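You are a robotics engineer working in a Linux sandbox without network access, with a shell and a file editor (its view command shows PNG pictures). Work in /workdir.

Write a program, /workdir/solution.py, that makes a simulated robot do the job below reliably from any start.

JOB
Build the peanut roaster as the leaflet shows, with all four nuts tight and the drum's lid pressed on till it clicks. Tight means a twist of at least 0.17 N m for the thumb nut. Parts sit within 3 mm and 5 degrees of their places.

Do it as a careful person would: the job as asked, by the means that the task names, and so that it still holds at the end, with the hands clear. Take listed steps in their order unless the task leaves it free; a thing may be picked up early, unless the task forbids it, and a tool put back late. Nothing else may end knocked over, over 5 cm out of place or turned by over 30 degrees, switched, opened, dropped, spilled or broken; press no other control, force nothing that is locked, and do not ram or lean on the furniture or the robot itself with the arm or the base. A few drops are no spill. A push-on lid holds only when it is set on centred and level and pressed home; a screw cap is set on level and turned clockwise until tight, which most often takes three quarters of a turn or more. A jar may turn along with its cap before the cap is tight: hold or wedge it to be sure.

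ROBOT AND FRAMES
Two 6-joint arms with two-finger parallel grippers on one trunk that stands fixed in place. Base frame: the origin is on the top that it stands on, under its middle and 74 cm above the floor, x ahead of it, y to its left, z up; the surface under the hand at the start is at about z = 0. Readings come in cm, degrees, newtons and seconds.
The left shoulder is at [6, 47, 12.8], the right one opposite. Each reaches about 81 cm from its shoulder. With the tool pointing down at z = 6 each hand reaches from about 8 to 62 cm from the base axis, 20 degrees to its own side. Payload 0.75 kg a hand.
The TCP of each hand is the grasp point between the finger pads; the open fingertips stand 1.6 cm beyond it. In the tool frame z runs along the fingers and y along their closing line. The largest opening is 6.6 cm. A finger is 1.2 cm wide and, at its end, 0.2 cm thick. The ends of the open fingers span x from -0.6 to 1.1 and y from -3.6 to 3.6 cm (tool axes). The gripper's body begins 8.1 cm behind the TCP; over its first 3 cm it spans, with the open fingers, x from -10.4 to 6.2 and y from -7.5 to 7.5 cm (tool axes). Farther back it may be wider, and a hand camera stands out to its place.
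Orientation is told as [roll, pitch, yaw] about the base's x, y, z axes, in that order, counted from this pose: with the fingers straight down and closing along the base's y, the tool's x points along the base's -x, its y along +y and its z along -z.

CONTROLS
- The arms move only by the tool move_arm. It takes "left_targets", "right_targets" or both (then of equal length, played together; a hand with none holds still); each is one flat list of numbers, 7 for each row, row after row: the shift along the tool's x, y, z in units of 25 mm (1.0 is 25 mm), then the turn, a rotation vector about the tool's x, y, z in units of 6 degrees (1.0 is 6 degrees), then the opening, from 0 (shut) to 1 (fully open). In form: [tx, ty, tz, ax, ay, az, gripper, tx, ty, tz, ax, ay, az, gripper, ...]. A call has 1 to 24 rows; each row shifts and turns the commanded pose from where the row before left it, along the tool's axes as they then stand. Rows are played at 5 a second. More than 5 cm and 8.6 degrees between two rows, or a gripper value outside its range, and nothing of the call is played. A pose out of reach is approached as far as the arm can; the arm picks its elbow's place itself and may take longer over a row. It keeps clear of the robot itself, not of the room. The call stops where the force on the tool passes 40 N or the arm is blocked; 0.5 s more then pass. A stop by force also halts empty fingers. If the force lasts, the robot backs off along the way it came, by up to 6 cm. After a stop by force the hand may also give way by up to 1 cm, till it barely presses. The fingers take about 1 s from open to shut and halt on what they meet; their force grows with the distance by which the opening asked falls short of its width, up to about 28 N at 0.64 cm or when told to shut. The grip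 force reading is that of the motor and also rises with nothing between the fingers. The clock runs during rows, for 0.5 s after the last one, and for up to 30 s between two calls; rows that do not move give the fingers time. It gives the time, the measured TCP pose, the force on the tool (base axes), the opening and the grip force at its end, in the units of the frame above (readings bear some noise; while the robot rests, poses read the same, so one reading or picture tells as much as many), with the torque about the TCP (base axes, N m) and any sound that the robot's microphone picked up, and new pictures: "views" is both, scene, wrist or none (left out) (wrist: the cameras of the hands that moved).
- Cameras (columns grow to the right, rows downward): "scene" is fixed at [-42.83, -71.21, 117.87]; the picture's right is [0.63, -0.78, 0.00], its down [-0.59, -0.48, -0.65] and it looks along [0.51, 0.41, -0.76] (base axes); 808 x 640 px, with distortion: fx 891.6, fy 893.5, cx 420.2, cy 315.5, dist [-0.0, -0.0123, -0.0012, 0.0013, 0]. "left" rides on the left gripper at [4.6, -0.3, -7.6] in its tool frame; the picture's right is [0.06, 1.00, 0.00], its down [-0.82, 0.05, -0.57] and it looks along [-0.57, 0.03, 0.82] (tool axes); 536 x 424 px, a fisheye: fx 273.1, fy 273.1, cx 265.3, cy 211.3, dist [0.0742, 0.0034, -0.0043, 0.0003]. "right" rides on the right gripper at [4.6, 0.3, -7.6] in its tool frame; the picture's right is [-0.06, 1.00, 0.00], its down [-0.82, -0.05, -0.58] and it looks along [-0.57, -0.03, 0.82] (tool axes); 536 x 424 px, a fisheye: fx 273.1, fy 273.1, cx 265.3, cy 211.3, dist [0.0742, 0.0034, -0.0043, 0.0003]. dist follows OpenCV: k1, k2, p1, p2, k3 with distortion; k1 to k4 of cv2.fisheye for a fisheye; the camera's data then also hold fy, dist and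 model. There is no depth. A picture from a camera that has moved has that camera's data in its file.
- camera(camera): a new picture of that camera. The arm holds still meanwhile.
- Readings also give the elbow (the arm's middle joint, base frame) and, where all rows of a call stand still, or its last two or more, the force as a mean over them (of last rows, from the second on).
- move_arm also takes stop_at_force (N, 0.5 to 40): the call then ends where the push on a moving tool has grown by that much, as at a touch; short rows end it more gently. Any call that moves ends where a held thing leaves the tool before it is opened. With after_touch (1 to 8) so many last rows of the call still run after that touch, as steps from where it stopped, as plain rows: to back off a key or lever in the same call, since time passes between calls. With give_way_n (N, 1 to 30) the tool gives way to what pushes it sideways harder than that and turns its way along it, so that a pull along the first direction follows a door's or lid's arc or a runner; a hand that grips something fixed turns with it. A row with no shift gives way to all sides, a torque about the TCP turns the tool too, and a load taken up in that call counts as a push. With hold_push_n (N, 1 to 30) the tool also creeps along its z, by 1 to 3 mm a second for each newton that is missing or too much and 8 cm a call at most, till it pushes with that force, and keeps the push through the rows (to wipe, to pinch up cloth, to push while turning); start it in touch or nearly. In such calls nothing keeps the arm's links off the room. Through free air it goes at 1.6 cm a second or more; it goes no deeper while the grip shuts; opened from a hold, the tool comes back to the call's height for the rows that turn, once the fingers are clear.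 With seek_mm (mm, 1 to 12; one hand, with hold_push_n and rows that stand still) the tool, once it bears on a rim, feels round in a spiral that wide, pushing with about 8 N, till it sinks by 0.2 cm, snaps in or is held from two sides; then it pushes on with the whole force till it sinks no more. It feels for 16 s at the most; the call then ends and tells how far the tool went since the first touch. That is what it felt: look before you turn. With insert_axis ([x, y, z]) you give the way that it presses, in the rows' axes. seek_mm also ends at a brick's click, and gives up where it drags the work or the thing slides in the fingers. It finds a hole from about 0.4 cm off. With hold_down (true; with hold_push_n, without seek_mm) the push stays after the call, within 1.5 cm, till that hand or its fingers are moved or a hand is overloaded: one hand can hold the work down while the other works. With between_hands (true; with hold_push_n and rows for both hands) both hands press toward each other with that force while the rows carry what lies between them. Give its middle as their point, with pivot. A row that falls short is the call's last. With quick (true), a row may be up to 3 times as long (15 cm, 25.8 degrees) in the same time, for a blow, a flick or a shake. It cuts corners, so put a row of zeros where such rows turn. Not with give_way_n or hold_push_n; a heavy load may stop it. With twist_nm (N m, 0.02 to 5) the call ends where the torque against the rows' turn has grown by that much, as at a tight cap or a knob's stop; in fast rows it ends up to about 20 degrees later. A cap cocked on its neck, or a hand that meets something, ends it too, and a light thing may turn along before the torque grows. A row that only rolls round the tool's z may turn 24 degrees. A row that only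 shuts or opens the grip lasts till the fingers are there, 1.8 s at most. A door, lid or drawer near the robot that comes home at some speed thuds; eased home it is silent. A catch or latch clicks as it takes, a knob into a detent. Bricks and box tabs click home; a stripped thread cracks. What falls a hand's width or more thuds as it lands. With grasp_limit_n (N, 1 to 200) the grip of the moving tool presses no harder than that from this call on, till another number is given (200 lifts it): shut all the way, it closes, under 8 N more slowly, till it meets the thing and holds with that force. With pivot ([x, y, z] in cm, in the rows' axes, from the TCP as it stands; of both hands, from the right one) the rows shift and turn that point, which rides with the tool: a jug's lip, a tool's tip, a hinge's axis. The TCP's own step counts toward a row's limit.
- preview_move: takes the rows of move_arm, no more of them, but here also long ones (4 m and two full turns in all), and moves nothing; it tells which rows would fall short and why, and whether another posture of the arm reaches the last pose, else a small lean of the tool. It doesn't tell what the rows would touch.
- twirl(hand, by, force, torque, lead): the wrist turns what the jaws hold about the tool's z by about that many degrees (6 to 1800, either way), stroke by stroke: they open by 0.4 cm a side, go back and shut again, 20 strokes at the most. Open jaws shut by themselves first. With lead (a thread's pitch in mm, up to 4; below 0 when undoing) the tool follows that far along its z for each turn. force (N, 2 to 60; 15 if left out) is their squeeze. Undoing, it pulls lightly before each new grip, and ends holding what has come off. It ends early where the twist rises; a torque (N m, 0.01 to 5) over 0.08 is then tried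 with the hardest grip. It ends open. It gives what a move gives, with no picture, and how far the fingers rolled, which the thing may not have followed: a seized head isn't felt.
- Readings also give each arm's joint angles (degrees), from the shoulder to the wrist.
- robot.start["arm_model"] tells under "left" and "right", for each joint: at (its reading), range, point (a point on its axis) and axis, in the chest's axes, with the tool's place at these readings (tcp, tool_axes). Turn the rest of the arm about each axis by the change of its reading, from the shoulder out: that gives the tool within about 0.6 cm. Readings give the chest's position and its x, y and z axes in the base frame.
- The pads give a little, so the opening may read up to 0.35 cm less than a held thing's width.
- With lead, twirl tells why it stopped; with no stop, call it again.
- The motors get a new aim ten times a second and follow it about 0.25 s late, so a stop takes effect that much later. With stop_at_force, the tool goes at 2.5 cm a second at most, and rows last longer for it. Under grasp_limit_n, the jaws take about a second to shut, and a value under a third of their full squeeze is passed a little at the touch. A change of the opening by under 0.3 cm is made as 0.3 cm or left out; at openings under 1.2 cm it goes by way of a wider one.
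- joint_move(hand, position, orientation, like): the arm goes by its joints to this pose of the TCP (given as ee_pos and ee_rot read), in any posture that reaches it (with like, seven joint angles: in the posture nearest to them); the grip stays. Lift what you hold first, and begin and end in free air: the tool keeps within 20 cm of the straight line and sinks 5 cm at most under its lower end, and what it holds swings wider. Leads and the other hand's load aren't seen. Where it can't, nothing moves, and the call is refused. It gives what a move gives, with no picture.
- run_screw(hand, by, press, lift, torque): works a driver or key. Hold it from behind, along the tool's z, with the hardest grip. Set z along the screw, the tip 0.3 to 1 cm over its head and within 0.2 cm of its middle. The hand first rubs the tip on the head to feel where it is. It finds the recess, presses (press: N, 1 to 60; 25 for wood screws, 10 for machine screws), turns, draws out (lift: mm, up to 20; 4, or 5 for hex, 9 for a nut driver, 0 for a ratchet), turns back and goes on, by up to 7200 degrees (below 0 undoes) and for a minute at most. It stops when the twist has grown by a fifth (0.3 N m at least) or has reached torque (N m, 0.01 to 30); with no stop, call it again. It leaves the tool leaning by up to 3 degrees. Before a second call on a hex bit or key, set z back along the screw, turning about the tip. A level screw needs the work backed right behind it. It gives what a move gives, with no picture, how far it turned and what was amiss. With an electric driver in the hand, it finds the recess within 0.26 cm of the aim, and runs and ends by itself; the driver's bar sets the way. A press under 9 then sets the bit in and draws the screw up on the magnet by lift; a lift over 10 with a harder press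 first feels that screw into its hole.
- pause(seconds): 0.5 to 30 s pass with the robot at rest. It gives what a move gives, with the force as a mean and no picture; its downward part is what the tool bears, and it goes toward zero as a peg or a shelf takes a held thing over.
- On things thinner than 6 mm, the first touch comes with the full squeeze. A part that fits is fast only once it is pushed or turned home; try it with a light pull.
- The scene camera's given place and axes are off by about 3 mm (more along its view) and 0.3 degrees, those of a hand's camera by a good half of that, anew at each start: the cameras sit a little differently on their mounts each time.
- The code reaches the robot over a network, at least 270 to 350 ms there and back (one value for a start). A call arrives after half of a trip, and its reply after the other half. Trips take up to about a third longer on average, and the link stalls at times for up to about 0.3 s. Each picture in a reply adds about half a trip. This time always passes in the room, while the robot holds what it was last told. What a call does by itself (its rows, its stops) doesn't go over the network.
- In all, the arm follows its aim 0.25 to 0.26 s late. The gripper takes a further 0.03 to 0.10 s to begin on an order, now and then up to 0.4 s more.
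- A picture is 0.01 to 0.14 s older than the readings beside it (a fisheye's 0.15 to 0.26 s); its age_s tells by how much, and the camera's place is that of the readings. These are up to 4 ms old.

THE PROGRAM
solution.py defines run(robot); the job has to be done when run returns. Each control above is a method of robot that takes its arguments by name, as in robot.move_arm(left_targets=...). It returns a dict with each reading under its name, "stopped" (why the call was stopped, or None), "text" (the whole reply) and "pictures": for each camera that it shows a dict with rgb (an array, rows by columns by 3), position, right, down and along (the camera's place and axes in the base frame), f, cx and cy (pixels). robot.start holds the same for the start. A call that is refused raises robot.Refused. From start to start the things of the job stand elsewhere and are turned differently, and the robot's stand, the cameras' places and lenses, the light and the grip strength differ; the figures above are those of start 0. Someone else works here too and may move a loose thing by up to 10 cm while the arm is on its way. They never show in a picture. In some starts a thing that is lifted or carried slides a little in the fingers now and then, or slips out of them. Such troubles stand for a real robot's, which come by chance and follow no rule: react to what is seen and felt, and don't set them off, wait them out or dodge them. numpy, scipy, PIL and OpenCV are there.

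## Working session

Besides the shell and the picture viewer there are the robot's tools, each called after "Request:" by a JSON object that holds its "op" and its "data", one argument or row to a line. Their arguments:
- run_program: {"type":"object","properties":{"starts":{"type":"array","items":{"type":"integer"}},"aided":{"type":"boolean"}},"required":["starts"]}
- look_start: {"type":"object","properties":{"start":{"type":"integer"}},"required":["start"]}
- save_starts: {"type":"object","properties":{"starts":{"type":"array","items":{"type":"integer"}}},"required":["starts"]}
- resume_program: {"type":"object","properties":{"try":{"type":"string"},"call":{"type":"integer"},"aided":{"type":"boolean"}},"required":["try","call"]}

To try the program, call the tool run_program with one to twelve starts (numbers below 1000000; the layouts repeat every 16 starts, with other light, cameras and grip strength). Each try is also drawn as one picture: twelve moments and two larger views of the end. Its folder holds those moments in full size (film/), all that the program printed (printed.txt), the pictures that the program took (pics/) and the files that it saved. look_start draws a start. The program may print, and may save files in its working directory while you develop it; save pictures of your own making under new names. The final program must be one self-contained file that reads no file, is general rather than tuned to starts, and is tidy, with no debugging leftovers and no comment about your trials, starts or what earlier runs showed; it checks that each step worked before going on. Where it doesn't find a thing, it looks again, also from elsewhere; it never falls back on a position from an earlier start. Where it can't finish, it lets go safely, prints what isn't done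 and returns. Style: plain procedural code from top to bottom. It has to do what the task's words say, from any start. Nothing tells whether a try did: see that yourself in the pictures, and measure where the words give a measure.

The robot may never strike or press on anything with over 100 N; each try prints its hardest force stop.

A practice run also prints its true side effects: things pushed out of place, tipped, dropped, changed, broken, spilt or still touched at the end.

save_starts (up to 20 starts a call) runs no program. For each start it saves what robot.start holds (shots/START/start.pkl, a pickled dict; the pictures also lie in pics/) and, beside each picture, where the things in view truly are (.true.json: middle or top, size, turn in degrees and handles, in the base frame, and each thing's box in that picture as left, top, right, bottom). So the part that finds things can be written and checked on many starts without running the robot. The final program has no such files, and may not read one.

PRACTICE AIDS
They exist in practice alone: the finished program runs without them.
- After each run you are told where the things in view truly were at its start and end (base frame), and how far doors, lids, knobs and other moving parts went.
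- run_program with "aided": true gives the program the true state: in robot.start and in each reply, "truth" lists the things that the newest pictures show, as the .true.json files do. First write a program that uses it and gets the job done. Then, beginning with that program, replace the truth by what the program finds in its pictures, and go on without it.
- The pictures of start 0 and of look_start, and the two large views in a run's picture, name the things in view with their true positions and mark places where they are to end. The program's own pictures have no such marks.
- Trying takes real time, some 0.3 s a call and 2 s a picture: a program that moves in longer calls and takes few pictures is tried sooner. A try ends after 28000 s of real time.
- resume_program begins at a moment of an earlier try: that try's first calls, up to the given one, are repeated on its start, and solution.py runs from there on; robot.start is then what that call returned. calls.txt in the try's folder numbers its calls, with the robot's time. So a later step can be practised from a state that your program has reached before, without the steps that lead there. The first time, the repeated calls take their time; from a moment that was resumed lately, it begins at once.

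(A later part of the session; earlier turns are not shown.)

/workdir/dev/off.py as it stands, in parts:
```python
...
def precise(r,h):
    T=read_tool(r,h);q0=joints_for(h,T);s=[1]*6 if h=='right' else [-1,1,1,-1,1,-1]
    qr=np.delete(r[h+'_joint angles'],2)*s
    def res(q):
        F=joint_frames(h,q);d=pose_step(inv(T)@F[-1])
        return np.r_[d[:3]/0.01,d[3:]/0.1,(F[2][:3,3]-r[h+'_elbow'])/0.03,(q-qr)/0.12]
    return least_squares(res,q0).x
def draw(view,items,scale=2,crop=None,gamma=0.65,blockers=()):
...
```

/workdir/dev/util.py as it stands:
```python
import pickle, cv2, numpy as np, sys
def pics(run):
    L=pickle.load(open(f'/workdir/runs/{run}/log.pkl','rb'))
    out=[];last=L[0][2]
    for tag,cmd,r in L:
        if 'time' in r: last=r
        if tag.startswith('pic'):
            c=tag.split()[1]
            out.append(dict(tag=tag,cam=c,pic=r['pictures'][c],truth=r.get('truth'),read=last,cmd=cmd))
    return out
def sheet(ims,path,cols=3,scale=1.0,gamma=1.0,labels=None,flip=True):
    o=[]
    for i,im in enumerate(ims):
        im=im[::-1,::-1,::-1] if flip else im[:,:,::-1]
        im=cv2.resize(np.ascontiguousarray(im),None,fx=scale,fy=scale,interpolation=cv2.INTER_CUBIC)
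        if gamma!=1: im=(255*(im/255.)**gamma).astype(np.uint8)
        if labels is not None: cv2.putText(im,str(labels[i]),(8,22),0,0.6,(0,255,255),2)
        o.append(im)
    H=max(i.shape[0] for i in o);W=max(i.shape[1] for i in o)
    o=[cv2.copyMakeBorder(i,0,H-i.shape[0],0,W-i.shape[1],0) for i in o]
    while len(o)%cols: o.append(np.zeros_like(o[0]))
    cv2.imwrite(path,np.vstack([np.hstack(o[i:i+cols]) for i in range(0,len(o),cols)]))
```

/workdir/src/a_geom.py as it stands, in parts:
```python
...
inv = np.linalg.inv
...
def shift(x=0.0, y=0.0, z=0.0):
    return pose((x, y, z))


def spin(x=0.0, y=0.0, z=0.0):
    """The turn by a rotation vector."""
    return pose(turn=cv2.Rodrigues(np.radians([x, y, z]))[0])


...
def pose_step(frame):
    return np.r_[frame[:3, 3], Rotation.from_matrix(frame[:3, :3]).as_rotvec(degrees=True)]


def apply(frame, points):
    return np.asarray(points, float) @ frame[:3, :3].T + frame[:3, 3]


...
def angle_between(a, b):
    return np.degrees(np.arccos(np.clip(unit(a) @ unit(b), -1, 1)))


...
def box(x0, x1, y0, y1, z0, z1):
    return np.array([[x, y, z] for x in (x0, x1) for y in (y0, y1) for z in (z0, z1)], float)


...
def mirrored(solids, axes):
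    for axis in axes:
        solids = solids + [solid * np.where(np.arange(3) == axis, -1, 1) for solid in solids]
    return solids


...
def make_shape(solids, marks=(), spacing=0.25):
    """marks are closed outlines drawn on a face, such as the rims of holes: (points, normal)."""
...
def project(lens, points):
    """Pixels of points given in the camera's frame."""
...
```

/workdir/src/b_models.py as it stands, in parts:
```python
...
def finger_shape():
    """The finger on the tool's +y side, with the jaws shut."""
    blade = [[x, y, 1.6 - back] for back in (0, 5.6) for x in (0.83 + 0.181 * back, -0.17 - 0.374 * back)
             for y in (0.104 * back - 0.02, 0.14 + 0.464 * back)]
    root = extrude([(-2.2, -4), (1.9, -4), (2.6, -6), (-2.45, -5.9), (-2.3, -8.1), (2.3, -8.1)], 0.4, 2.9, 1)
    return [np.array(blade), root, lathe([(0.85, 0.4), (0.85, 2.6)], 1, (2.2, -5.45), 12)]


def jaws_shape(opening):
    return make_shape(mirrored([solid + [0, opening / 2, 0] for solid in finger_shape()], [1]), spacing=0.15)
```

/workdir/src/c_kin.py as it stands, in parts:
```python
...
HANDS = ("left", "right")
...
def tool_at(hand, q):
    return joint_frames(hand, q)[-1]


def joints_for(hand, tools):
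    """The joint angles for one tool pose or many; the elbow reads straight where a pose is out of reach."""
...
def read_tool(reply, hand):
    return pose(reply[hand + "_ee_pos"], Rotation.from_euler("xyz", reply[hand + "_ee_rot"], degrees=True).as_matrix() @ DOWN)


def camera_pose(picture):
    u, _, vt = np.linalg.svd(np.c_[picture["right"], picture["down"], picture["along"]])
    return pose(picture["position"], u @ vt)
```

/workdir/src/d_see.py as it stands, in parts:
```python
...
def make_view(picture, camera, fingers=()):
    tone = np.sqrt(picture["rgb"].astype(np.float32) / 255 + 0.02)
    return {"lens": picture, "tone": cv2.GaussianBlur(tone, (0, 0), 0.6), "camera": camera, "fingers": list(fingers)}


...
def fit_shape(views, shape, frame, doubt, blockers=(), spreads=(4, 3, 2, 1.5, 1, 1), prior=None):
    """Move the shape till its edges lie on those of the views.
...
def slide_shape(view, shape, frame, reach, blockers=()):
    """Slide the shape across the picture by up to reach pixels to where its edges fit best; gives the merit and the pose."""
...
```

Request:
{"op": "run_program", "data": {
  "starts": [0,3,6,7,9,13]
}}

```text
start 0: the program ran to its end; ended at 162 s after 82 calls; force stops 0; side effects: none; picture: runs/006_start0/film.png
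truly, at the start (base frame, cm): roaster base middle [31.5, -2.0, 4.1], turned -90.0 degrees; ash pan middle [32.7, 45.4, 1.7], turned 82.0 degrees; grate bar middle [35.3, -18.5, 1.0], turned -14.0 degrees; grate bar middle [26.4, -44.2, 2.0], turned 29.0 degrees; grate bar middle [23.8, -18.3, 1.0], turned -152.0 degrees; grate bar middle [20.4, -35.0, 1.0], turned -90.0 degrees; long side panel middle [42.0, -22.4, 3.6], turned 0.0 degrees; short end panel middle [43.0, -30.0, 3.6], turned 0.0 degrees; red bridge middle [28.5, -55.0, 3.0], turned 62.0 degrees; brass bearing middle [30.6, 13.9, 2.4], turned -4.0 degrees; long side panel middle [42.0, -26.2, 3.6], turned 0.0 degrees; short end panel middle [43.0, -33.8, 3.6], turned 0.0 degrees; red bridge middle [43.2, -40.5, 4.0], turned 106.0 degrees; brass bearing middle [35.2, 17.0, 2.4], turned -90.0 degrees; roasting drum middle [46.5, 26.9, 7.6], turned -90.0 degrees; thumb nut middle [25.9, 16.9, 1.8], turned 33.0 degrees
truly, at the end (base frame, cm): roaster base middle [31.5, -2.0, 4.1], turned -90.0 degrees; ash pan middle [32.7, 45.4, 1.7], turned 82.0 degrees; grate bar middle [35.3, -18.5, 1.0], turned -14.0 degrees; grate bar middle [26.4, -44.2, 2.0], turned 29.0 degrees; grate bar middle [23.8, -18.3, 1.0], turned -152.0 degrees; grate bar middle [20.4, -35.0, 1.0], turned -90.0 degrees; long side panel middle [42.0, -22.4, 3.6], turned 0.0 degrees; short end panel middle [43.0, -30.0, 3.6], turned 0.0 degrees; red bridge middle [28.5, -55.0, 3.0], turned 62.0 degrees; brass bearing middle [30.6, 13.9, 2.4], turned -4.0 degrees; long side panel middle [42.0, -26.2, 3.6], turned 0.0 degrees; short end panel middle [43.0, -33.8, 3.6], turned 0.0 degrees; red bridge middle [43.2, -40.5, 4.0], turned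 106.0 degrees; brass bearing middle [35.2, 17.0, 2.4], turned -90.0 degrees; roasting drum middle [46.5, 26.9, 7.6], turned -90.0 degrees; thumb nut middle [25.9, 16.9, 1.8], turned 33.0 degrees
real start 12:50:54
real 165.31771159172058 robot 161.0 12:53:40

start 3: the program ran to its end; ended at 150 s after 74 calls; force stops 0; side effects: none; picture: runs/006_start3/film.png
truly, at the start (base frame, cm): roaster base middle [30.0, -2.1, 4.1], turned -89.0 degrees; ash pan middle [28.9, 45.8, 1.7], turned 118.0 degrees; grate bar middle [26.3, -19.4, 0.4], turned -178.0 degrees; grate bar middle [16.7, -4.8, 1.0], turned -130.0 degrees; grate bar middle [27.2, -40.2, 2.0], turned 125.0 degrees; grate bar middle [26.1, -16.0, 1.0], turned 1.0 degrees; long side panel middle [42.0, -22.4, 3.6], turned 0.0 degrees; short end panel middle [43.0, -30.0, 3.6], turned 0.0 degrees; red bridge middle [37.8, -59.7, 3.0], turned 23.0 degrees; brass bearing middle [19.6, 32.5, 1.9], turned -89.0 degrees; long side panel middle [42.0, -26.2, 3.6], turned 0.0 degrees; short end panel middle [43.0, -33.8, 3.6], turned 0.0 degrees; red bridge middle [46.3, -42.2, 4.0], turned 121.0 degrees; brass bearing middle [35.2, 17.0, 2.4], turned -90.0 degrees; roasting drum middle [46.5, 26.9, 7.6], turned -90.0 degrees; thumb nut middle [26.0, 11.0, 1.0], turned 121.0 degrees
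truly, at the end (base frame, cm): roaster base middle [30.0, -2.1, 4.1], turned -89.0 degrees; ash pan middle [28.9, 45.8, 1.7], turned 118.0 degrees; grate bar middle [26.3, -19.4, 0.4], turned -178.0 degrees; grate bar middle [16.7, -4.8, 1.0], turned -130.0 degrees; grate bar middle [27.2, -40.2, 2.0], turned 125.0 degrees; grate bar middle [26.1, -16.0, 1.0], turned 1.0 degrees; long side panel middle [42.0, -22.4, 3.6], turned 0.0 degrees; short end panel middle [43.0, -30.0, 3.6], turned 0.0 degrees; red bridge middle [37.8, -59.7, 3.0], turned 23.0 degrees; brass bearing middle [19.6, 32.5, 1.9], turned -89.0 degrees; long side panel middle [42.0, -26.2, 3.6], turned 0.0 degrees; short end panel middle [43.0, -33.8, 3.6], turned 0.0 degrees; red bridge middle [46.3, -42.2, 4.0], turned 121.0 degrees; brass bearing middle [35.2, 17.0, 2.4], turned -90.0 degrees; roasting drum middle [46.5, 26.9, 7.6], turned -90.0 degrees; thumb nut middle [26.0, 11.0, 1.0], turned 121.0 degrees
real start 12:50:29
real 151.9086833000183 robot 149.9 12:53:01

start 6: the program ran to its end; ended at 147 s after 74 calls; force stops 0; side effects: none; picture: runs/006_start6/film.png
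truly, at the start (base frame, cm): roaster base middle [31.5, 3.0, 4.1], turned -90.0 degrees; ash pan middle [35.2, 38.8, 2.0], turned -90.0 degrees; grate bar middle [26.8, -13.1, 1.3], turned 141.0 degrees; grate bar middle [45.2, -47.3, 1.0], turned -42.0 degrees; grate bar middle [30.3, -37.5, 2.0], turned 83.0 degrees; grate bar middle [26.7, -29.7, 2.0], turned 0.0 degrees; long side panel middle [42.0, -17.4, 3.6], turned 0.0 degrees; short end panel middle [43.0, -25.1, 3.6], turned 0.0 degrees; red bridge middle [42.5, -34.3, 4.0], turned -90.0 degrees; brass bearing middle [43.8, 11.8, 1.4], turned -20.0 degrees; long side panel middle [42.0, -21.2, 3.6], turned 0.0 degrees; short end panel middle [43.0, -28.9, 3.6], turned 0.0 degrees; red bridge middle [42.5, -39.9, 4.0], turned -90.0 degrees; brass bearing middle [35.2, 22.0, 2.4], turned -90.0 degrees; roasting drum middle [56.7, 36.6, 5.6], turned 18.0 degrees; thumb nut middle [16.5, 31.5, 0.8], turned 176.0 degrees
truly, at the end (base frame, cm): roaster base middle [31.5, 3.0, 4.1], turned -90.0 degrees; ash pan middle [35.2, 38.8, 2.0], turned -90.0 degrees; grate bar middle [26.8, -13.1, 1.3], turned 141.0 degrees; grate bar middle [30.3, -37.5, 2.0], turned 83.0 degrees; grate bar middle [26.7, -29.7, 2.0], turned 0.0 degrees; long side panel middle [42.0, -17.4, 3.6], turned 0.0 degrees; short end panel middle [43.0, -25.1, 3.6], turned 0.0 degrees; red bridge middle [42.5, -34.3, 4.0], turned -90.0 degrees; brass bearing middle [43.8, 11.8, 1.4], turned -20.0 degrees; long side panel middle [42.0, -21.2, 3.6], turned 0.0 degrees; short end panel middle [43.0, -28.9, 3.6], turned 0.0 degrees; red bridge middle [42.5, -39.9, 4.0], turned -90.0 degrees; brass bearing middle [35.2, 22.0, 2.4],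 turned -90.0 degrees; roasting drum middle [56.7, 36.6, 5.6], turned 18.0 degrees; thumb nut middle [16.5, 31.5, 0.8], turned 176.0 degrees; thumb nut middle [29.0, 14.4, 1.3], turned -157.0 degrees
real start 12:50:30
real 145.04849791526794 robot 146.5 12:52:55

start 7: the program ran to its end; ended at 151 s after 74 calls; force stops 0; side effects: none; picture: runs/006_start7/film.png
truly, at the start (base frame, cm): roaster base middle [35.1, 1.0, 4.1], turned -93.0 degrees; ash pan middle [35.2, 38.8, 2.0], turned -90.0 degrees; grate bar middle [17.1, -21.8, 0.4], turned 98.0 degrees; grate bar middle [22.4, -37.1, 2.0], turned 30.0 degrees; grate bar middle [19.0, -11.8, 1.0], turned -165.0 degrees; grate bar middle [23.9, -29.5, 2.0], turned -12.0 degrees; long side panel middle [41.4, -20.7, 3.6], turned -12.0 degrees; short end panel middle [40.8, -28.4, 3.6], turned -12.0 degrees; red bridge middle [45.3, -38.3, 4.0], turned -110.0 degrees; brass bearing middle [18.8, 37.9, 1.4], turned 145.0 degrees; long side panel middle [40.6, -24.4, 3.6], turned -12.0 degrees; short end panel middle [40.0, -32.1, 3.6], turned -12.0 degrees; red bridge middle [40.2, -45.4, 4.0], turned 103.0 degrees; brass bearing middle [35.2, 22.0, 2.4], turned -90.0 degrees; roasting drum middle [51.7, 40.6, 5.2], turned 114.0 degrees; thumb nut middle [25.8, 21.2, 1.8], turned 150.0 degrees
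truly, at the end (base frame, cm): roaster base middle [35.1, 1.0, 4.1], turned -93.0 degrees; ash pan middle [35.2, 38.8, 2.0], turned -90.0 degrees; grate bar middle [17.1, -21.8, 0.4], turned 98.0 degrees; grate bar middle [22.4, -37.1, 2.0], turned 30.0 degrees; grate bar middle [19.0, -11.8, 1.0], turned -165.0 degrees; grate bar middle [23.9, -29.5, 2.0], turned -12.0 degrees; long side panel middle [41.4, -20.7, 3.6], turned -12.0 degrees; short end panel middle [40.8, -28.4, 3.6], turned -12.0 degrees; red bridge middle [45.3, -38.3, 4.0], turned -110.0 degrees; brass bearing middle [18.8, 37.9, 1.4], turned 145.0 degrees; long side panel middle [40.6, -24.4, 3.6], turned -12.0 degrees; short end panel middle [40.0, -32.1, 3.6], turned -12.0 degrees; red bridge middle [40.2, -45.4, 4.0], turned 103.0 degrees; brass bearing middle [35.2, 22.0, 2.4], turned -90.0 degrees; roasting drum middle [51.7, 40.6, 5.2], turned 114.0 degrees; thumb nut middle [25.8, 21.2, 1.8], turned 150.0 degrees
real start 12:50:24
real 160.06771683692932 robot 150.7 12:53:04

start 9: the program ran to its end; ended at 153 s after 74 calls; force stops 0; side effects: none; picture: runs/006_start9/film.png
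truly, at the start (base frame, cm): roaster base middle [30.2, 0.3, 4.1], turned -95.0 degrees; ash pan middle [33.1, 43.2, 2.0], turned 78.0 degrees; grate bar middle [17.8, -0.3, 1.0], turned 75.0 degrees; grate bar middle [42.1, 6.5, 1.0], turned -75.0 degrees; grate bar middle [18.5, -22.0, 1.6], turned -148.0 degrees; grate bar middle [23.0, -41.2, 2.0], turned -165.0 degrees; long side panel middle [42.1, -22.6, 3.6], turned -9.0 degrees; short end panel middle [41.9, -30.2, 3.6], turned -9.0 degrees; red bridge middle [39.9, -39.3, 4.0], turned -99.0 degrees; brass bearing middle [38.7, 17.7, 2.4], turned -146.0 degrees; long side panel middle [41.5, -26.3, 3.6], turned -9.0 degrees; short end panel middle [41.3, -34.0, 3.6], turned -9.0 degrees; red bridge middle [36.9, -45.4, 4.0], turned 99.0 degrees; brass bearing middle [35.3, 21.9, 2.4], turned -89.0 degrees; roasting drum middle [55.8, 42.9, 4.2], turned 117.0 degrees; thumb nut middle [19.5, 46.0, 1.0], turned 4.0 degrees
truly, at the end (base frame, cm): roaster base middle [30.2, 0.3, 4.1], turned -95.0 degrees; ash pan middle [33.1, 43.2, 2.0], turned 78.0 degrees; grate bar middle [17.8, -0.3, 1.0], turned 75.0 degrees; grate bar middle [42.1, 6.5, 1.0], turned -75.0 degrees; grate bar middle [18.5, -22.0, 1.6], turned -148.0 degrees; grate bar middle [23.0, -41.2, 2.0], turned -165.0 degrees; long side panel middle [42.1, -22.6, 3.6], turned -9.0 degrees; short end panel middle [41.9, -30.2, 3.6], turned -9.0 degrees; red bridge middle [39.9, -39.3, 4.0], turned -99.0 degrees; brass bearing middle [38.7, 17.7, 2.4], turned -146.0 degrees; long side panel middle [41.5, -26.3, 3.6], turned -9.0 degrees; short end panel middle [41.3, -34.0, 3.6], turned -9.0 degrees; red bridge middle [36.9, -45.4, 4.0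], turned 99.0 degrees; brass bearing middle [35.3, 21.9, 2.4], turned -89.0 degrees; roasting drum middle [55.8, 42.9, 4.2], turned 117.0 degrees; thumb nut middle [19.5, 46.0, 1.0], turned 4.0 degrees
real start 12:50:49
real 154.87992119789124 robot 153.1 12:53:23

start 13: the program ran to its end; ended at 152 s after 74 calls; force stops 0; side effects: none; picture: runs/006_start13/film.png
truly, at the start (base frame, cm): roaster base middle [33.3, -0.1, 4.1], turned -91.0 degrees; ash pan middle [26.4, 53.6, 1.0], turned -165.0 degrees; grate bar middle [35.8, -34.5, 2.0], turned 151.0 degrees; grate bar middle [16.9, -15.9, 1.0], turned 120.0 degrees; grate bar middle [31.0, -44.4, 1.7], turned 101.0 degrees; grate bar middle [19.8, -4.4, 1.0], turned -109.0 degrees; long side panel middle [42.0, -17.4, 3.6], turned 0.0 degrees; short end panel middle [43.0, -25.0, 3.6], turned 0.0 degrees; red bridge middle [49.1, -47.8, 3.0], turned 78.0 degrees; brass bearing middle [21.7, 37.9, 2.4], turned -20.0 degrees; long side panel middle [42.0, -21.2, 3.6], turned 0.0 degrees; short end panel middle [43.0, -28.8, 3.6], turned 0.0 degrees; red bridge middle [49.0, -35.9, 4.0], turned -95.0 degrees; brass bearing middle [35.2, 22.0, 2.4], turned -90.0 degrees; roasting drum middle [46.5, 31.9, 7.6], turned -90.0 degrees; thumb nut middle [15.4, 31.7, 0.8], turned 62.0 degrees
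truly, at the end (base frame, cm): roaster base middle [33.3, -0.1, 4.1], turned -91.0 degrees; ash pan middle [26.4, 53.6, 1.0], turned -165.0 degrees; grate bar middle [35.8, -34.5, 2.0], turned 151.0 degrees; grate bar middle [16.9, -15.9, 1.0], turned 120.0 degrees; grate bar middle [31.0, -44.4, 1.7], turned 101.0 degrees; grate bar middle [19.8, -4.4, 1.0], turned -109.0 degrees; long side panel middle [42.0, -17.4, 3.6], turned 0.0 degrees; short end panel middle [43.0, -25.0, 3.6], turned 0.0 degrees; red bridge middle [49.1, -47.8, 3.0], turned 78.0 degrees; brass bearing middle [21.7, 37.9, 2.4], turned -20.0 degrees; long side panel middle [42.0, -21.2, 3.6], turned 0.0 degrees; short end panel middle [43.0, -28.8, 3.6], turned 0.0 degrees; red bridge middle [49.0, -35.9, 4.0], turned -95.0 degrees; brass bearing middle [35.2, 22.0, 2.4], turned -90.0 degrees; roasting drum middle [46.5, 31.9, 7.6], turned -90.0 degrees; thumb nut middle [15.4, 31.7, 0.8], turned 62.0 degrees
real start 12:50:29
real 149.45518803596497 robot 151.5 12:52:58
```

```bash
cd /workdir; cat > dev/k5.py <<'EOF'
exec(open('/workdir/dev/off.py').read())
from collections import defaultdict
tot=defaultdict(list)
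for st in (0,3,6,7,9,13):
    L=pickle.load(open(f'runs/006_start{st}/log.pkl','rb'))
    for h in HANDS:
        D=defaultdict(list)
        for tag,cmd,r in L[1:]:
            if tag.startswith('pic') or ' ' in tag: continue
            q=precise(r,h);c=joints_for(h,cmd[h]);T=tool_at(h,q)
            F=spin(z=q[0])[:3,:3]
            e=np.r_[F.T@(T[:3,3]-cmd[h][:3,3])*10,F.T@pose_step(T@inv(cmd[h]))[3:]]
            if tag=='rest': tot['rest'].append(np.abs(np.r_[q-c,e]-prev))
            else: D[tag].append(np.r_[q-c,e])
            prev=np.r_[q-c,e]
        for k,v in D.items():
            v=np.array(v)[1:];tot[k].append(v.std(0,ddof=1));tot[k+' mean'].append(v.mean(0))
for k,v in tot.items(): print(k.ljust(14),np.mean(v,0),'' if 'mean' not in k else np.std(v,0)[:6])
EOF
python3 dev/k5.py
python3 - <<'EOF'
exec(open('/workdir/dev/off.py').read())
L=pickle.load(open(f'runs/006_start0/log.pkl','rb'))
ims=[]
body=make_shape([box(-10.4,6.2,-7.5,7.5,-11.1,-8.1)]);J=jaws_shape(6.6)
for tag,cmd,r in L[1:]:
    if not tag.startswith('pic'): last=r;continue
    if 'gripper' in tag:
        p=r['pictures']['left'];v=make_view(p,camera_pose(p));T=read_tool(last,'right')
        ims.append(draw(v,[],1.5,(100,0,450,330),0.5))
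sheet(ims,'viz/a.png',3)
EOF
```

```text
rest           [0.01 0.02 0.05 0.02 0.06 0.02 0.16 0.11 0.22 0.02 0.03 0.02] 
v_2_1          [0.09 0.24 0.26 0.11 0.22 0.16 0.62 0.65 1.94 0.11 0.25 0.13] 
v_2_1 mean     [ 0.04  0.21 -0.47  0.33  0.45  0.09  0.44  1.47  0.76  0.33  0.2  -0.12] [0.14 0.09 0.19 0.6  0.15 0.23]
v_2_2          [0.09 0.17 0.22 0.11 0.2  0.18 0.46 0.66 1.58 0.11 0.19 0.16] 
v_2_2 mean     [ 0.03  0.39 -0.37  0.33  0.35  0.03  0.48  1.39 -1.13  0.32  0.37 -0.07] [0.16 0.14 0.18 0.63 0.15 0.26]
v_2_6          [0.09 0.22 0.2  0.11 0.21 0.17 0.38 0.55 2.1  0.11 0.24 0.15] 
v_2_6 mean     [ 0.01  0.48 -0.56  0.33  0.55  0.01  0.6   1.24 -0.83  0.32  0.47 -0.07] [0.18 0.15 0.22 0.63 0.17 0.24]
v_4_3          [0.09 0.24 0.23 0.09 0.2  0.17 0.57 0.61 2.07 0.09 0.27 0.15] 
v_4_3 mean     [ 0.03  0.3  -0.7   0.33  0.76  0.08  0.38  1.45  1.28  0.33  0.36 -0.11] [0.2  0.17 0.18 0.64 0.14 0.27]
dither         [0.07 0.12 0.18 0.07 0.15 0.12 0.69 0.55 1.04 0.07 0.18 0.12] 
dither mean    [ 0.    0.41 -0.14  0.18  0.47 -0.02 -0.91  0.65 -2.44  0.17  0.73 -0.03] [0.14 0.1  0.21 0.65 0.16 0.24]
all            [0.1  0.16 0.24 0.11 0.2  0.16 0.63 0.62 0.55 0.11 0.14 0.12] 
all mean       [ 0.05 -0.16  0.18  0.39  0.74  0.11 -3.47  1.78  0.3   0.39  0.77 -0.13] [0.14 0.1  0.33 0.66 0.31 0.24]
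allslow        [0.08 0.12 0.18 0.12 0.17 0.12 0.55 0.44 0.42 0.12 0.12 0.12] 
allslow mean   [ 0.09 -0.14  0.22  0.39  0.67  0.12 -3.37  2.1  -0.03  0.38  0.75 -0.1 ] [0.07 0.13 0.4  0.57 0.31 0.16]
```

View /workdir/viz/a.png

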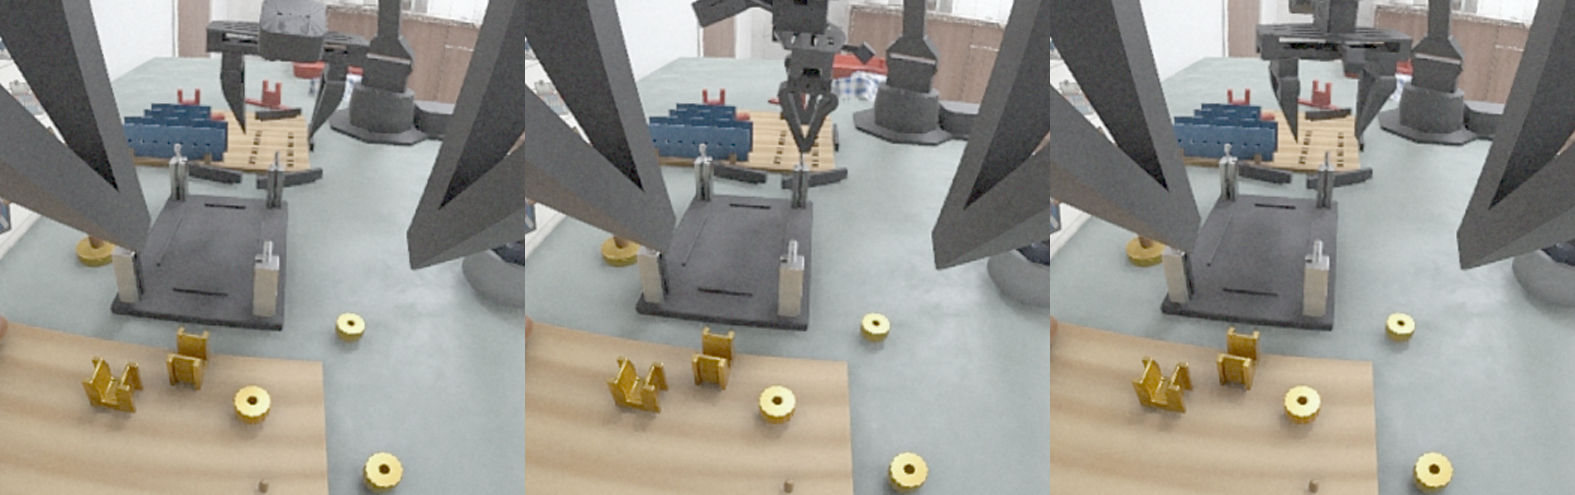

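```bash
cd /workdir
ls runs/005_start0/film; grep -n "" runs/005_start0/calls.txt | sed -n 24,30p; python3 - <<'EOF'
exec(open('/workdir/dev/off.py').read())
L=pickle.load(open(f'runs/005_start0/log.pkl','rb'))
for i,(tag,cmd,r) in enumerate(L):
    if r['stopped']:
        print(i,r['time'],joints_for('left',L[i-2][1]['left']),joints_for('left',cmd['left']),r['text'][:600])
ims=[pickle.load(open(f'shots/{s}/start.pkl','rb'))['pictures']['scene']['rgb'] for s in (1,2,5,7,10,12)]
sheet(ims,'viz/a.png',3,0.55,flip=False)
EOF
```

```text
00_0s.png
01_17s.png
02_28s.png
03_49s.png
04_67s.png
05_85s.png
06_96s.png
07_114s.png
08_134s.png
09_160s.png
10_179s.png
11_210s.png
24:24 23.8 s camera
25:25 25.1 s move_arm
26:26 27.5 s move_arm
27:27 27.8 s camera
28:28 31.8 s move_arm
29:29 32.2 s camera
30:30 36.7 s move_arm
26 27.5 [-59.48  25.74  66.31  -0.93  81.36 -14.64] [-60.41 -24.86 123.55   0.51  37.43  12.92] time: 27.5
left_ee_pos: [24.15, 15.16, 22.51]
left_ee_rot: [10.9, -39.7, -76.7]
left_ft_force: [-0.5, 1.2, -1.7]
left_ft_torque: [-0.08, -0.02, 0.01]
left_grip_width: 6.6
left_finger_force: 0.2
left_joint angles: [60.5, -22.5, 0.0, 122.5, -0.6, 39.2, -12.0]
left_elbow: [3.1, 52.2, 42.79]
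right_ee_pos: [26.01, -46.88, 25.75]
right_ee_rot: [0.0, 1.0, 0.1]
right_ft_force: [-1.2, 0.6, -1.7]
right_ft_torque: [0.05, 0.04, 0.01]
right_grip_width: 6.6
right_finger_force: 0.1
right_joint angles: [0.3, -29.1, 0.0, 111.8, 0.0, 98.3, 0.1]
right_elbow: [-3.4, -47.0, 41.9]
left joints allow a turn about the
```

View /workdir/viz/a.png

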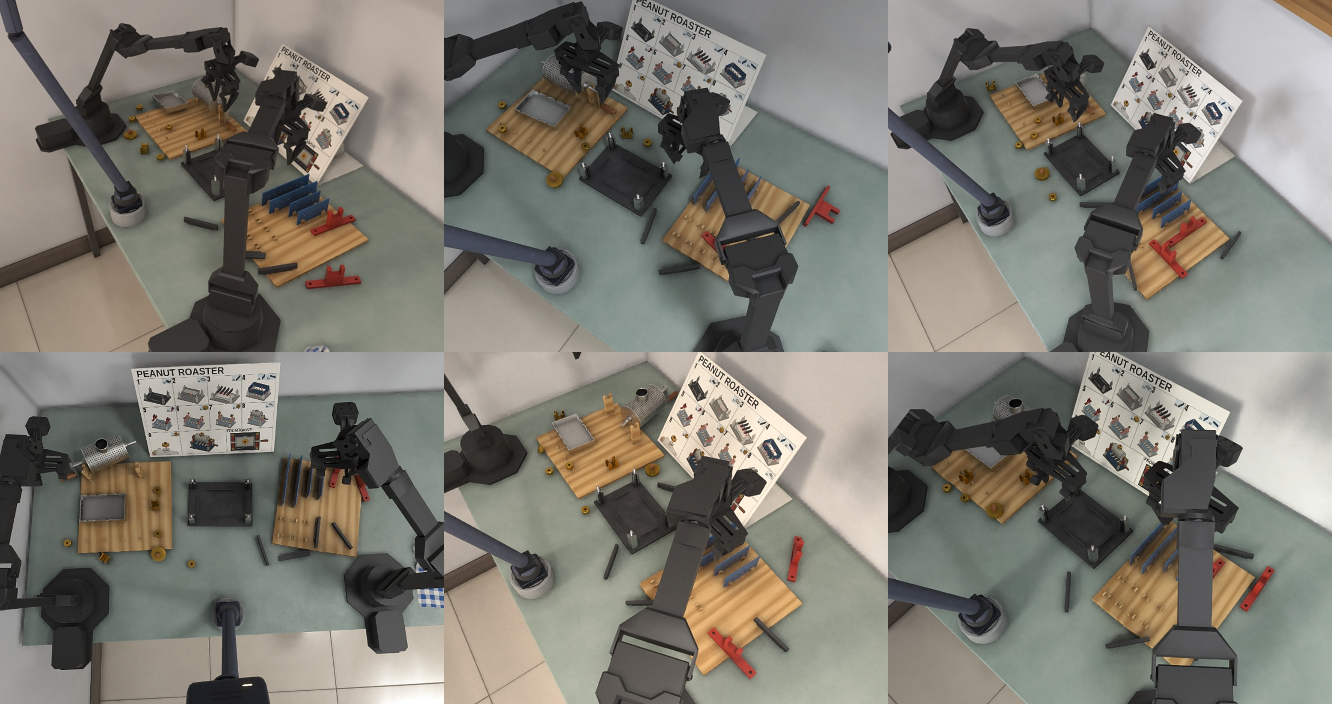

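```bash
cd /workdir; python3 - <<'EOF'
exec(open('/workdir/dev/off.py').read())
a=cv2.imread('runs/005_start0/film/02_28s.png');print(a.shape)
L=pickle.load(open(f'runs/005_start0/log.pkl','rb'))
# pictures of the right hand that look toward the left arm
best=[]
for run in ('005_start0','004_start0'):
  for tag,cmd,r in pickle.load(open(f'runs/{run}/log.pkl','rb')):
    if tag.startswith('pic'):
        for c,p in r['pictures'].items():
            x=apply(inv(camera_pose(p)),[3,56,36.]);best.append((angle_between(x,np.array([0,0,1.])),run,tag,p))
best.sort(key=lambda x:x[0]);print([(round(b[0]),b[1],b[2]) for b in best[:5]])
ims=[a[:,:,::-1]]+[b[3]['rgb'][::-1,::-1] for b in best[:2]]
sheet(ims,'viz/a.png',3,0.8,flip=False)
EOF
```

```text
(400, 640, 3)
[(30, '004_start0', 'pic scene '), (48, '004_start0', 'pic right bar'), (51, '004_start0', 'pic right short'), (51, '004_start0', 'pic right base'), (55, '005_start0', 'pic right view')]
```

View /workdir/viz/a.png

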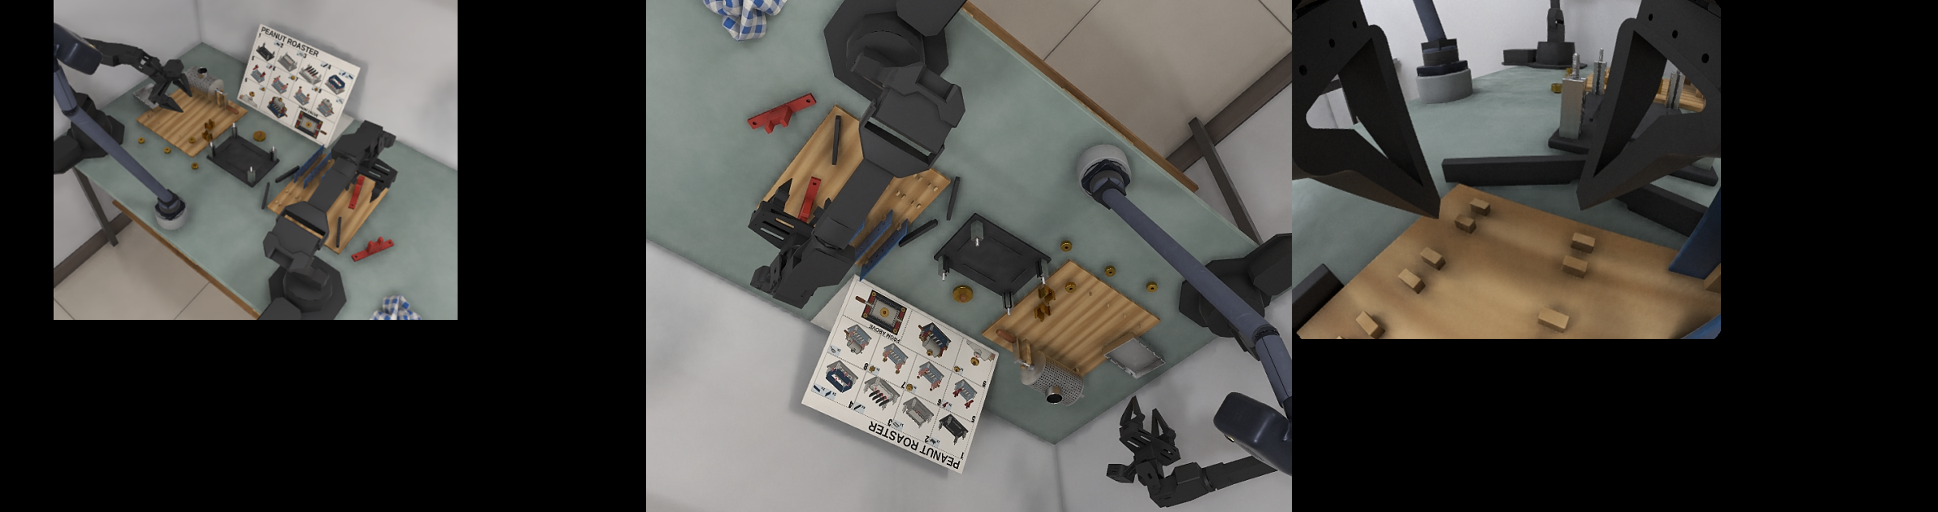

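```bash
cd /workdir; cat >> dev/off.py <<'EOF'
def topview(p,z=0,x=(-10,85),y=(-85,80),k=4,C=None):
    C=camera_pose(p) if C is None else C
    Y,Xg=np.meshgrid(np.arange(y[1],y[0],-1/k),np.arange(x[1],x[0],-1/k))
    px=project(dict(p,model=p.get('model','pinhole')),apply(inv(C),np.stack([Xg,Y,0*Y+z],-1))).astype(np.float32)
    return cv2.remap(p['rgb'],px,None,cv2.INTER_LINEAR)
EOF
python3 - <<'EOF'
exec(open('/workdir/dev/off.py').read())
ims=[]
for s in (0,1,3,5,7,9,10,13):
    p=pickle.load(open(f'shots/{s}/start.pkl','rb'))['pictures']['scene']
    im=topview(p,x=(-20,85),y=(20,80),k=3.5).copy()
    for y in (50,55,60,65): cv2.line(im,(int((80-y)*3.5),0),(int((80-y)*3.5),999),(255,0,0) if y==60 else (0,0,255),1)
    for x in (70,60): cv2.line(im,(0,int((85-x)*3.5)),(999,int((85-x)*3.5)),(255,0,0),1)
    ims.append(im)
sheet(ims,'viz/a.png',8,1,flip=False,labels=(0,1,3,5,7,9,10,13))
EOF
```

```text
(no output)
```

View /workdir/viz/a.png

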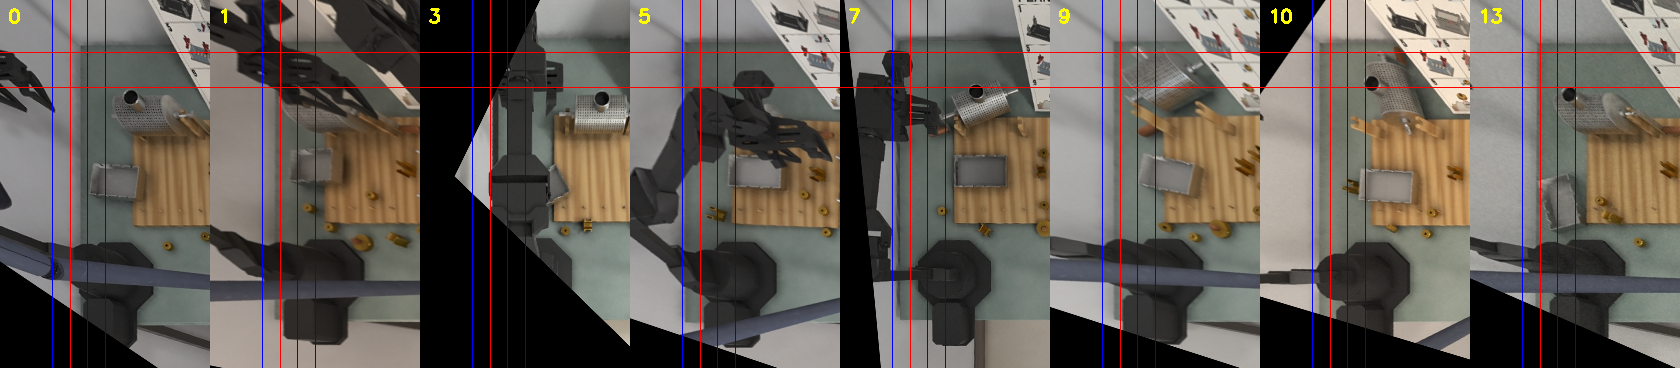

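```bash
cd /workdir
python3 - <<'EOF'
exec(open('/workdir/dev/off.py').read())
# gauge of the finger model over all start pictures
J=jaws_shape(6.6)
blade=make_shape(mirrored([finger_shape()[0]+[0,3.3,0]],[1]),spacing=0.12)
keep=blade['points'][:,2]>-3.0
for k in ('points','along','one','two','smooth','length'): blade[k]=blade[k][keep]
E=[];ims=[]
for s in range(16):
    r=pickle.load(open(f'shots/{s}/start.pkl','rb'))
    for h in HANDS:
        p=r['pictures'][h];T=read_tool(r,h);v=make_view(p,camera_pose(p))
        best=max((fit_shape([v],blade,slide_shape(v,blade,T@shift(z=z),14)[1],[.25,.25,.25,.25,.25,.25],prior=T,spreads=(4,3,2,1.5,1,1)) for z in(-0.3,0,0.3)),key=lambda f:f['score'])
        e=pose_step(inv(T)@best['pose']);E.append(e);print(s,h,r[h+'_grip_width'],round(best['score'],2),e)
        if s in(1,2,3): ims.append(draw(v,[(blade,best['pose'],(255,0,0))],1.2,(0,140,536,424),0.5))
        M=inv(T)@camera_pose(p)
    if s<3: print(pose_step(M))
E=np.array(E);print(E[::2].mean(0),E[1::2].mean(0),E.std(0))
sheet(ims,'viz/a.png',3,flip=False)
EOF
```

```text
0 left 6.6 0.79 [-0.    0.01 -0.2   0.03 -0.26  0.15]
0 right 6.6 0.78 [ 0.   -0.21 -0.15  0.14 -0.24 -0.31]
[  4.68   0.12  -7.65 -26.86 -28.55  90.1 ]
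1 left 6.61 0.7 [-0.01 -0.1   0.11  0.07 -0.34  0.1 ]
1 right 6.61 0.78 [-0.12 -0.22 -0.09 -0.06 -0.24  0.16]
[  4.67   0.13  -7.67 -26.78 -28.58  90.32]
2 left 6.6 0.72 [ 0.18  0.13 -0.2   0.15 -0.34 -0.06]
2 right 6.6 0.73 [ 0.15 -0.22 -0.08 -0.09 -0.33 -0.08]
[  4.63   0.13  -7.64 -26.96 -28.44  90.21]
3 left 6.6 0.7 [ 0.11  0.02 -0.3   0.07 -0.37  0.03]
3 right 6.6 0.71 [-0.24 -0.14 -0.01 -0.02 -0.37 -0.2 ]
4 left 6.6 0.73 [ 0.15 -0.07 -0.1   0.05 -0.31  0.19]
4 right 6.6 0.79 [ 0.26  0.03 -0.17  0.06 -0.2  -0.07]
5 left 6.59 0.7 [ 0.09 -0.01 -0.18  0.05 -0.38  0.16]
5 right 6.59 0.79 [ 0.05 -0.02  0.06 -0.06 -0.37 -0.02]
6 left 6.59 0.77 [-0.07  0.07 -0.05  0.15 -0.26 -0.02]
6 right 6.59 0.74 [ 0.12 -0.02 -0.15  0.01 -0.4  -0.14]
7 left 6.61 0.77 [ 0.06  0.02 -0.1   0.09 -0.3  -0.04]
7 right 6.61 0.8 [ 0.14 -0.13 -0.25 -0.06 -0.3   0.01]
8 left 6.6 0.76 [ 0.32 -0.08 -0.25  0.16 -0.32 -0.06]
8 right 6.6 0.77 [ 0.22 -0.02 -0.52 -0.06 -0.18  0.15]
9 left 6.59 0.76 [-0.07 -0.01  0.03  0.09 -0.31  0.17]
9 right 6.59 0.7 [ 0.13 -0.1   0.14  0.   -0.08  0.04]
10 left 6.6 0.73 [ 0.02 -0.13 -0.08  0.18 -0.28 -0.02]
10 right 6.6 0.76 [-0.17 -0.12  0.16  0.06 -0.37 -0.09]
11 left 6.59 0.75 [ 0.41 -0.11 -0.44  0.06 -0.48  0.13]
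11 right 6.59 0.75 [ 0.   -0.25  0.01  0.13 -0.32 -0.16]
12 left 6.6 0.68 [-0.13  0.07 -0.08  0.   -0.48  0.12]
12 right 6.6 0.85 [ 0.12 -0.16 -0.17  0.04 -0.35 -0.17]
13 left 6.6 0.77 [-0.04 -0.13 -0.15  0.04 -0.29 -0.09]
13 right 6.6 0.77 [ 0.13  0.02 -0.26  0.23 -0.13 -0.26]
14 left 6.6 0.69 [ 0.02  0.01  0.01  0.26 -0.46 -0.23]
14 right 6.6 0.79 [-0.2  -0.01  0.04 -0.01 -0.31 -0.22]
15 left 6.61 0.64 [ 0.26  0.04 -0.06  0.13 -0.34 -0.  ]
15 right 6.61 0.78 [ 0.16 -0.    0.03  0.02 -0.39  0.02]
[ 0.08 -0.02 -0.13  0.1  -0.34  0.03] [ 0.05 -0.1  -0.09  0.02 -0.29 -0.08] [0.15 0.09 0.15 0.08 0.09 0.14]
```

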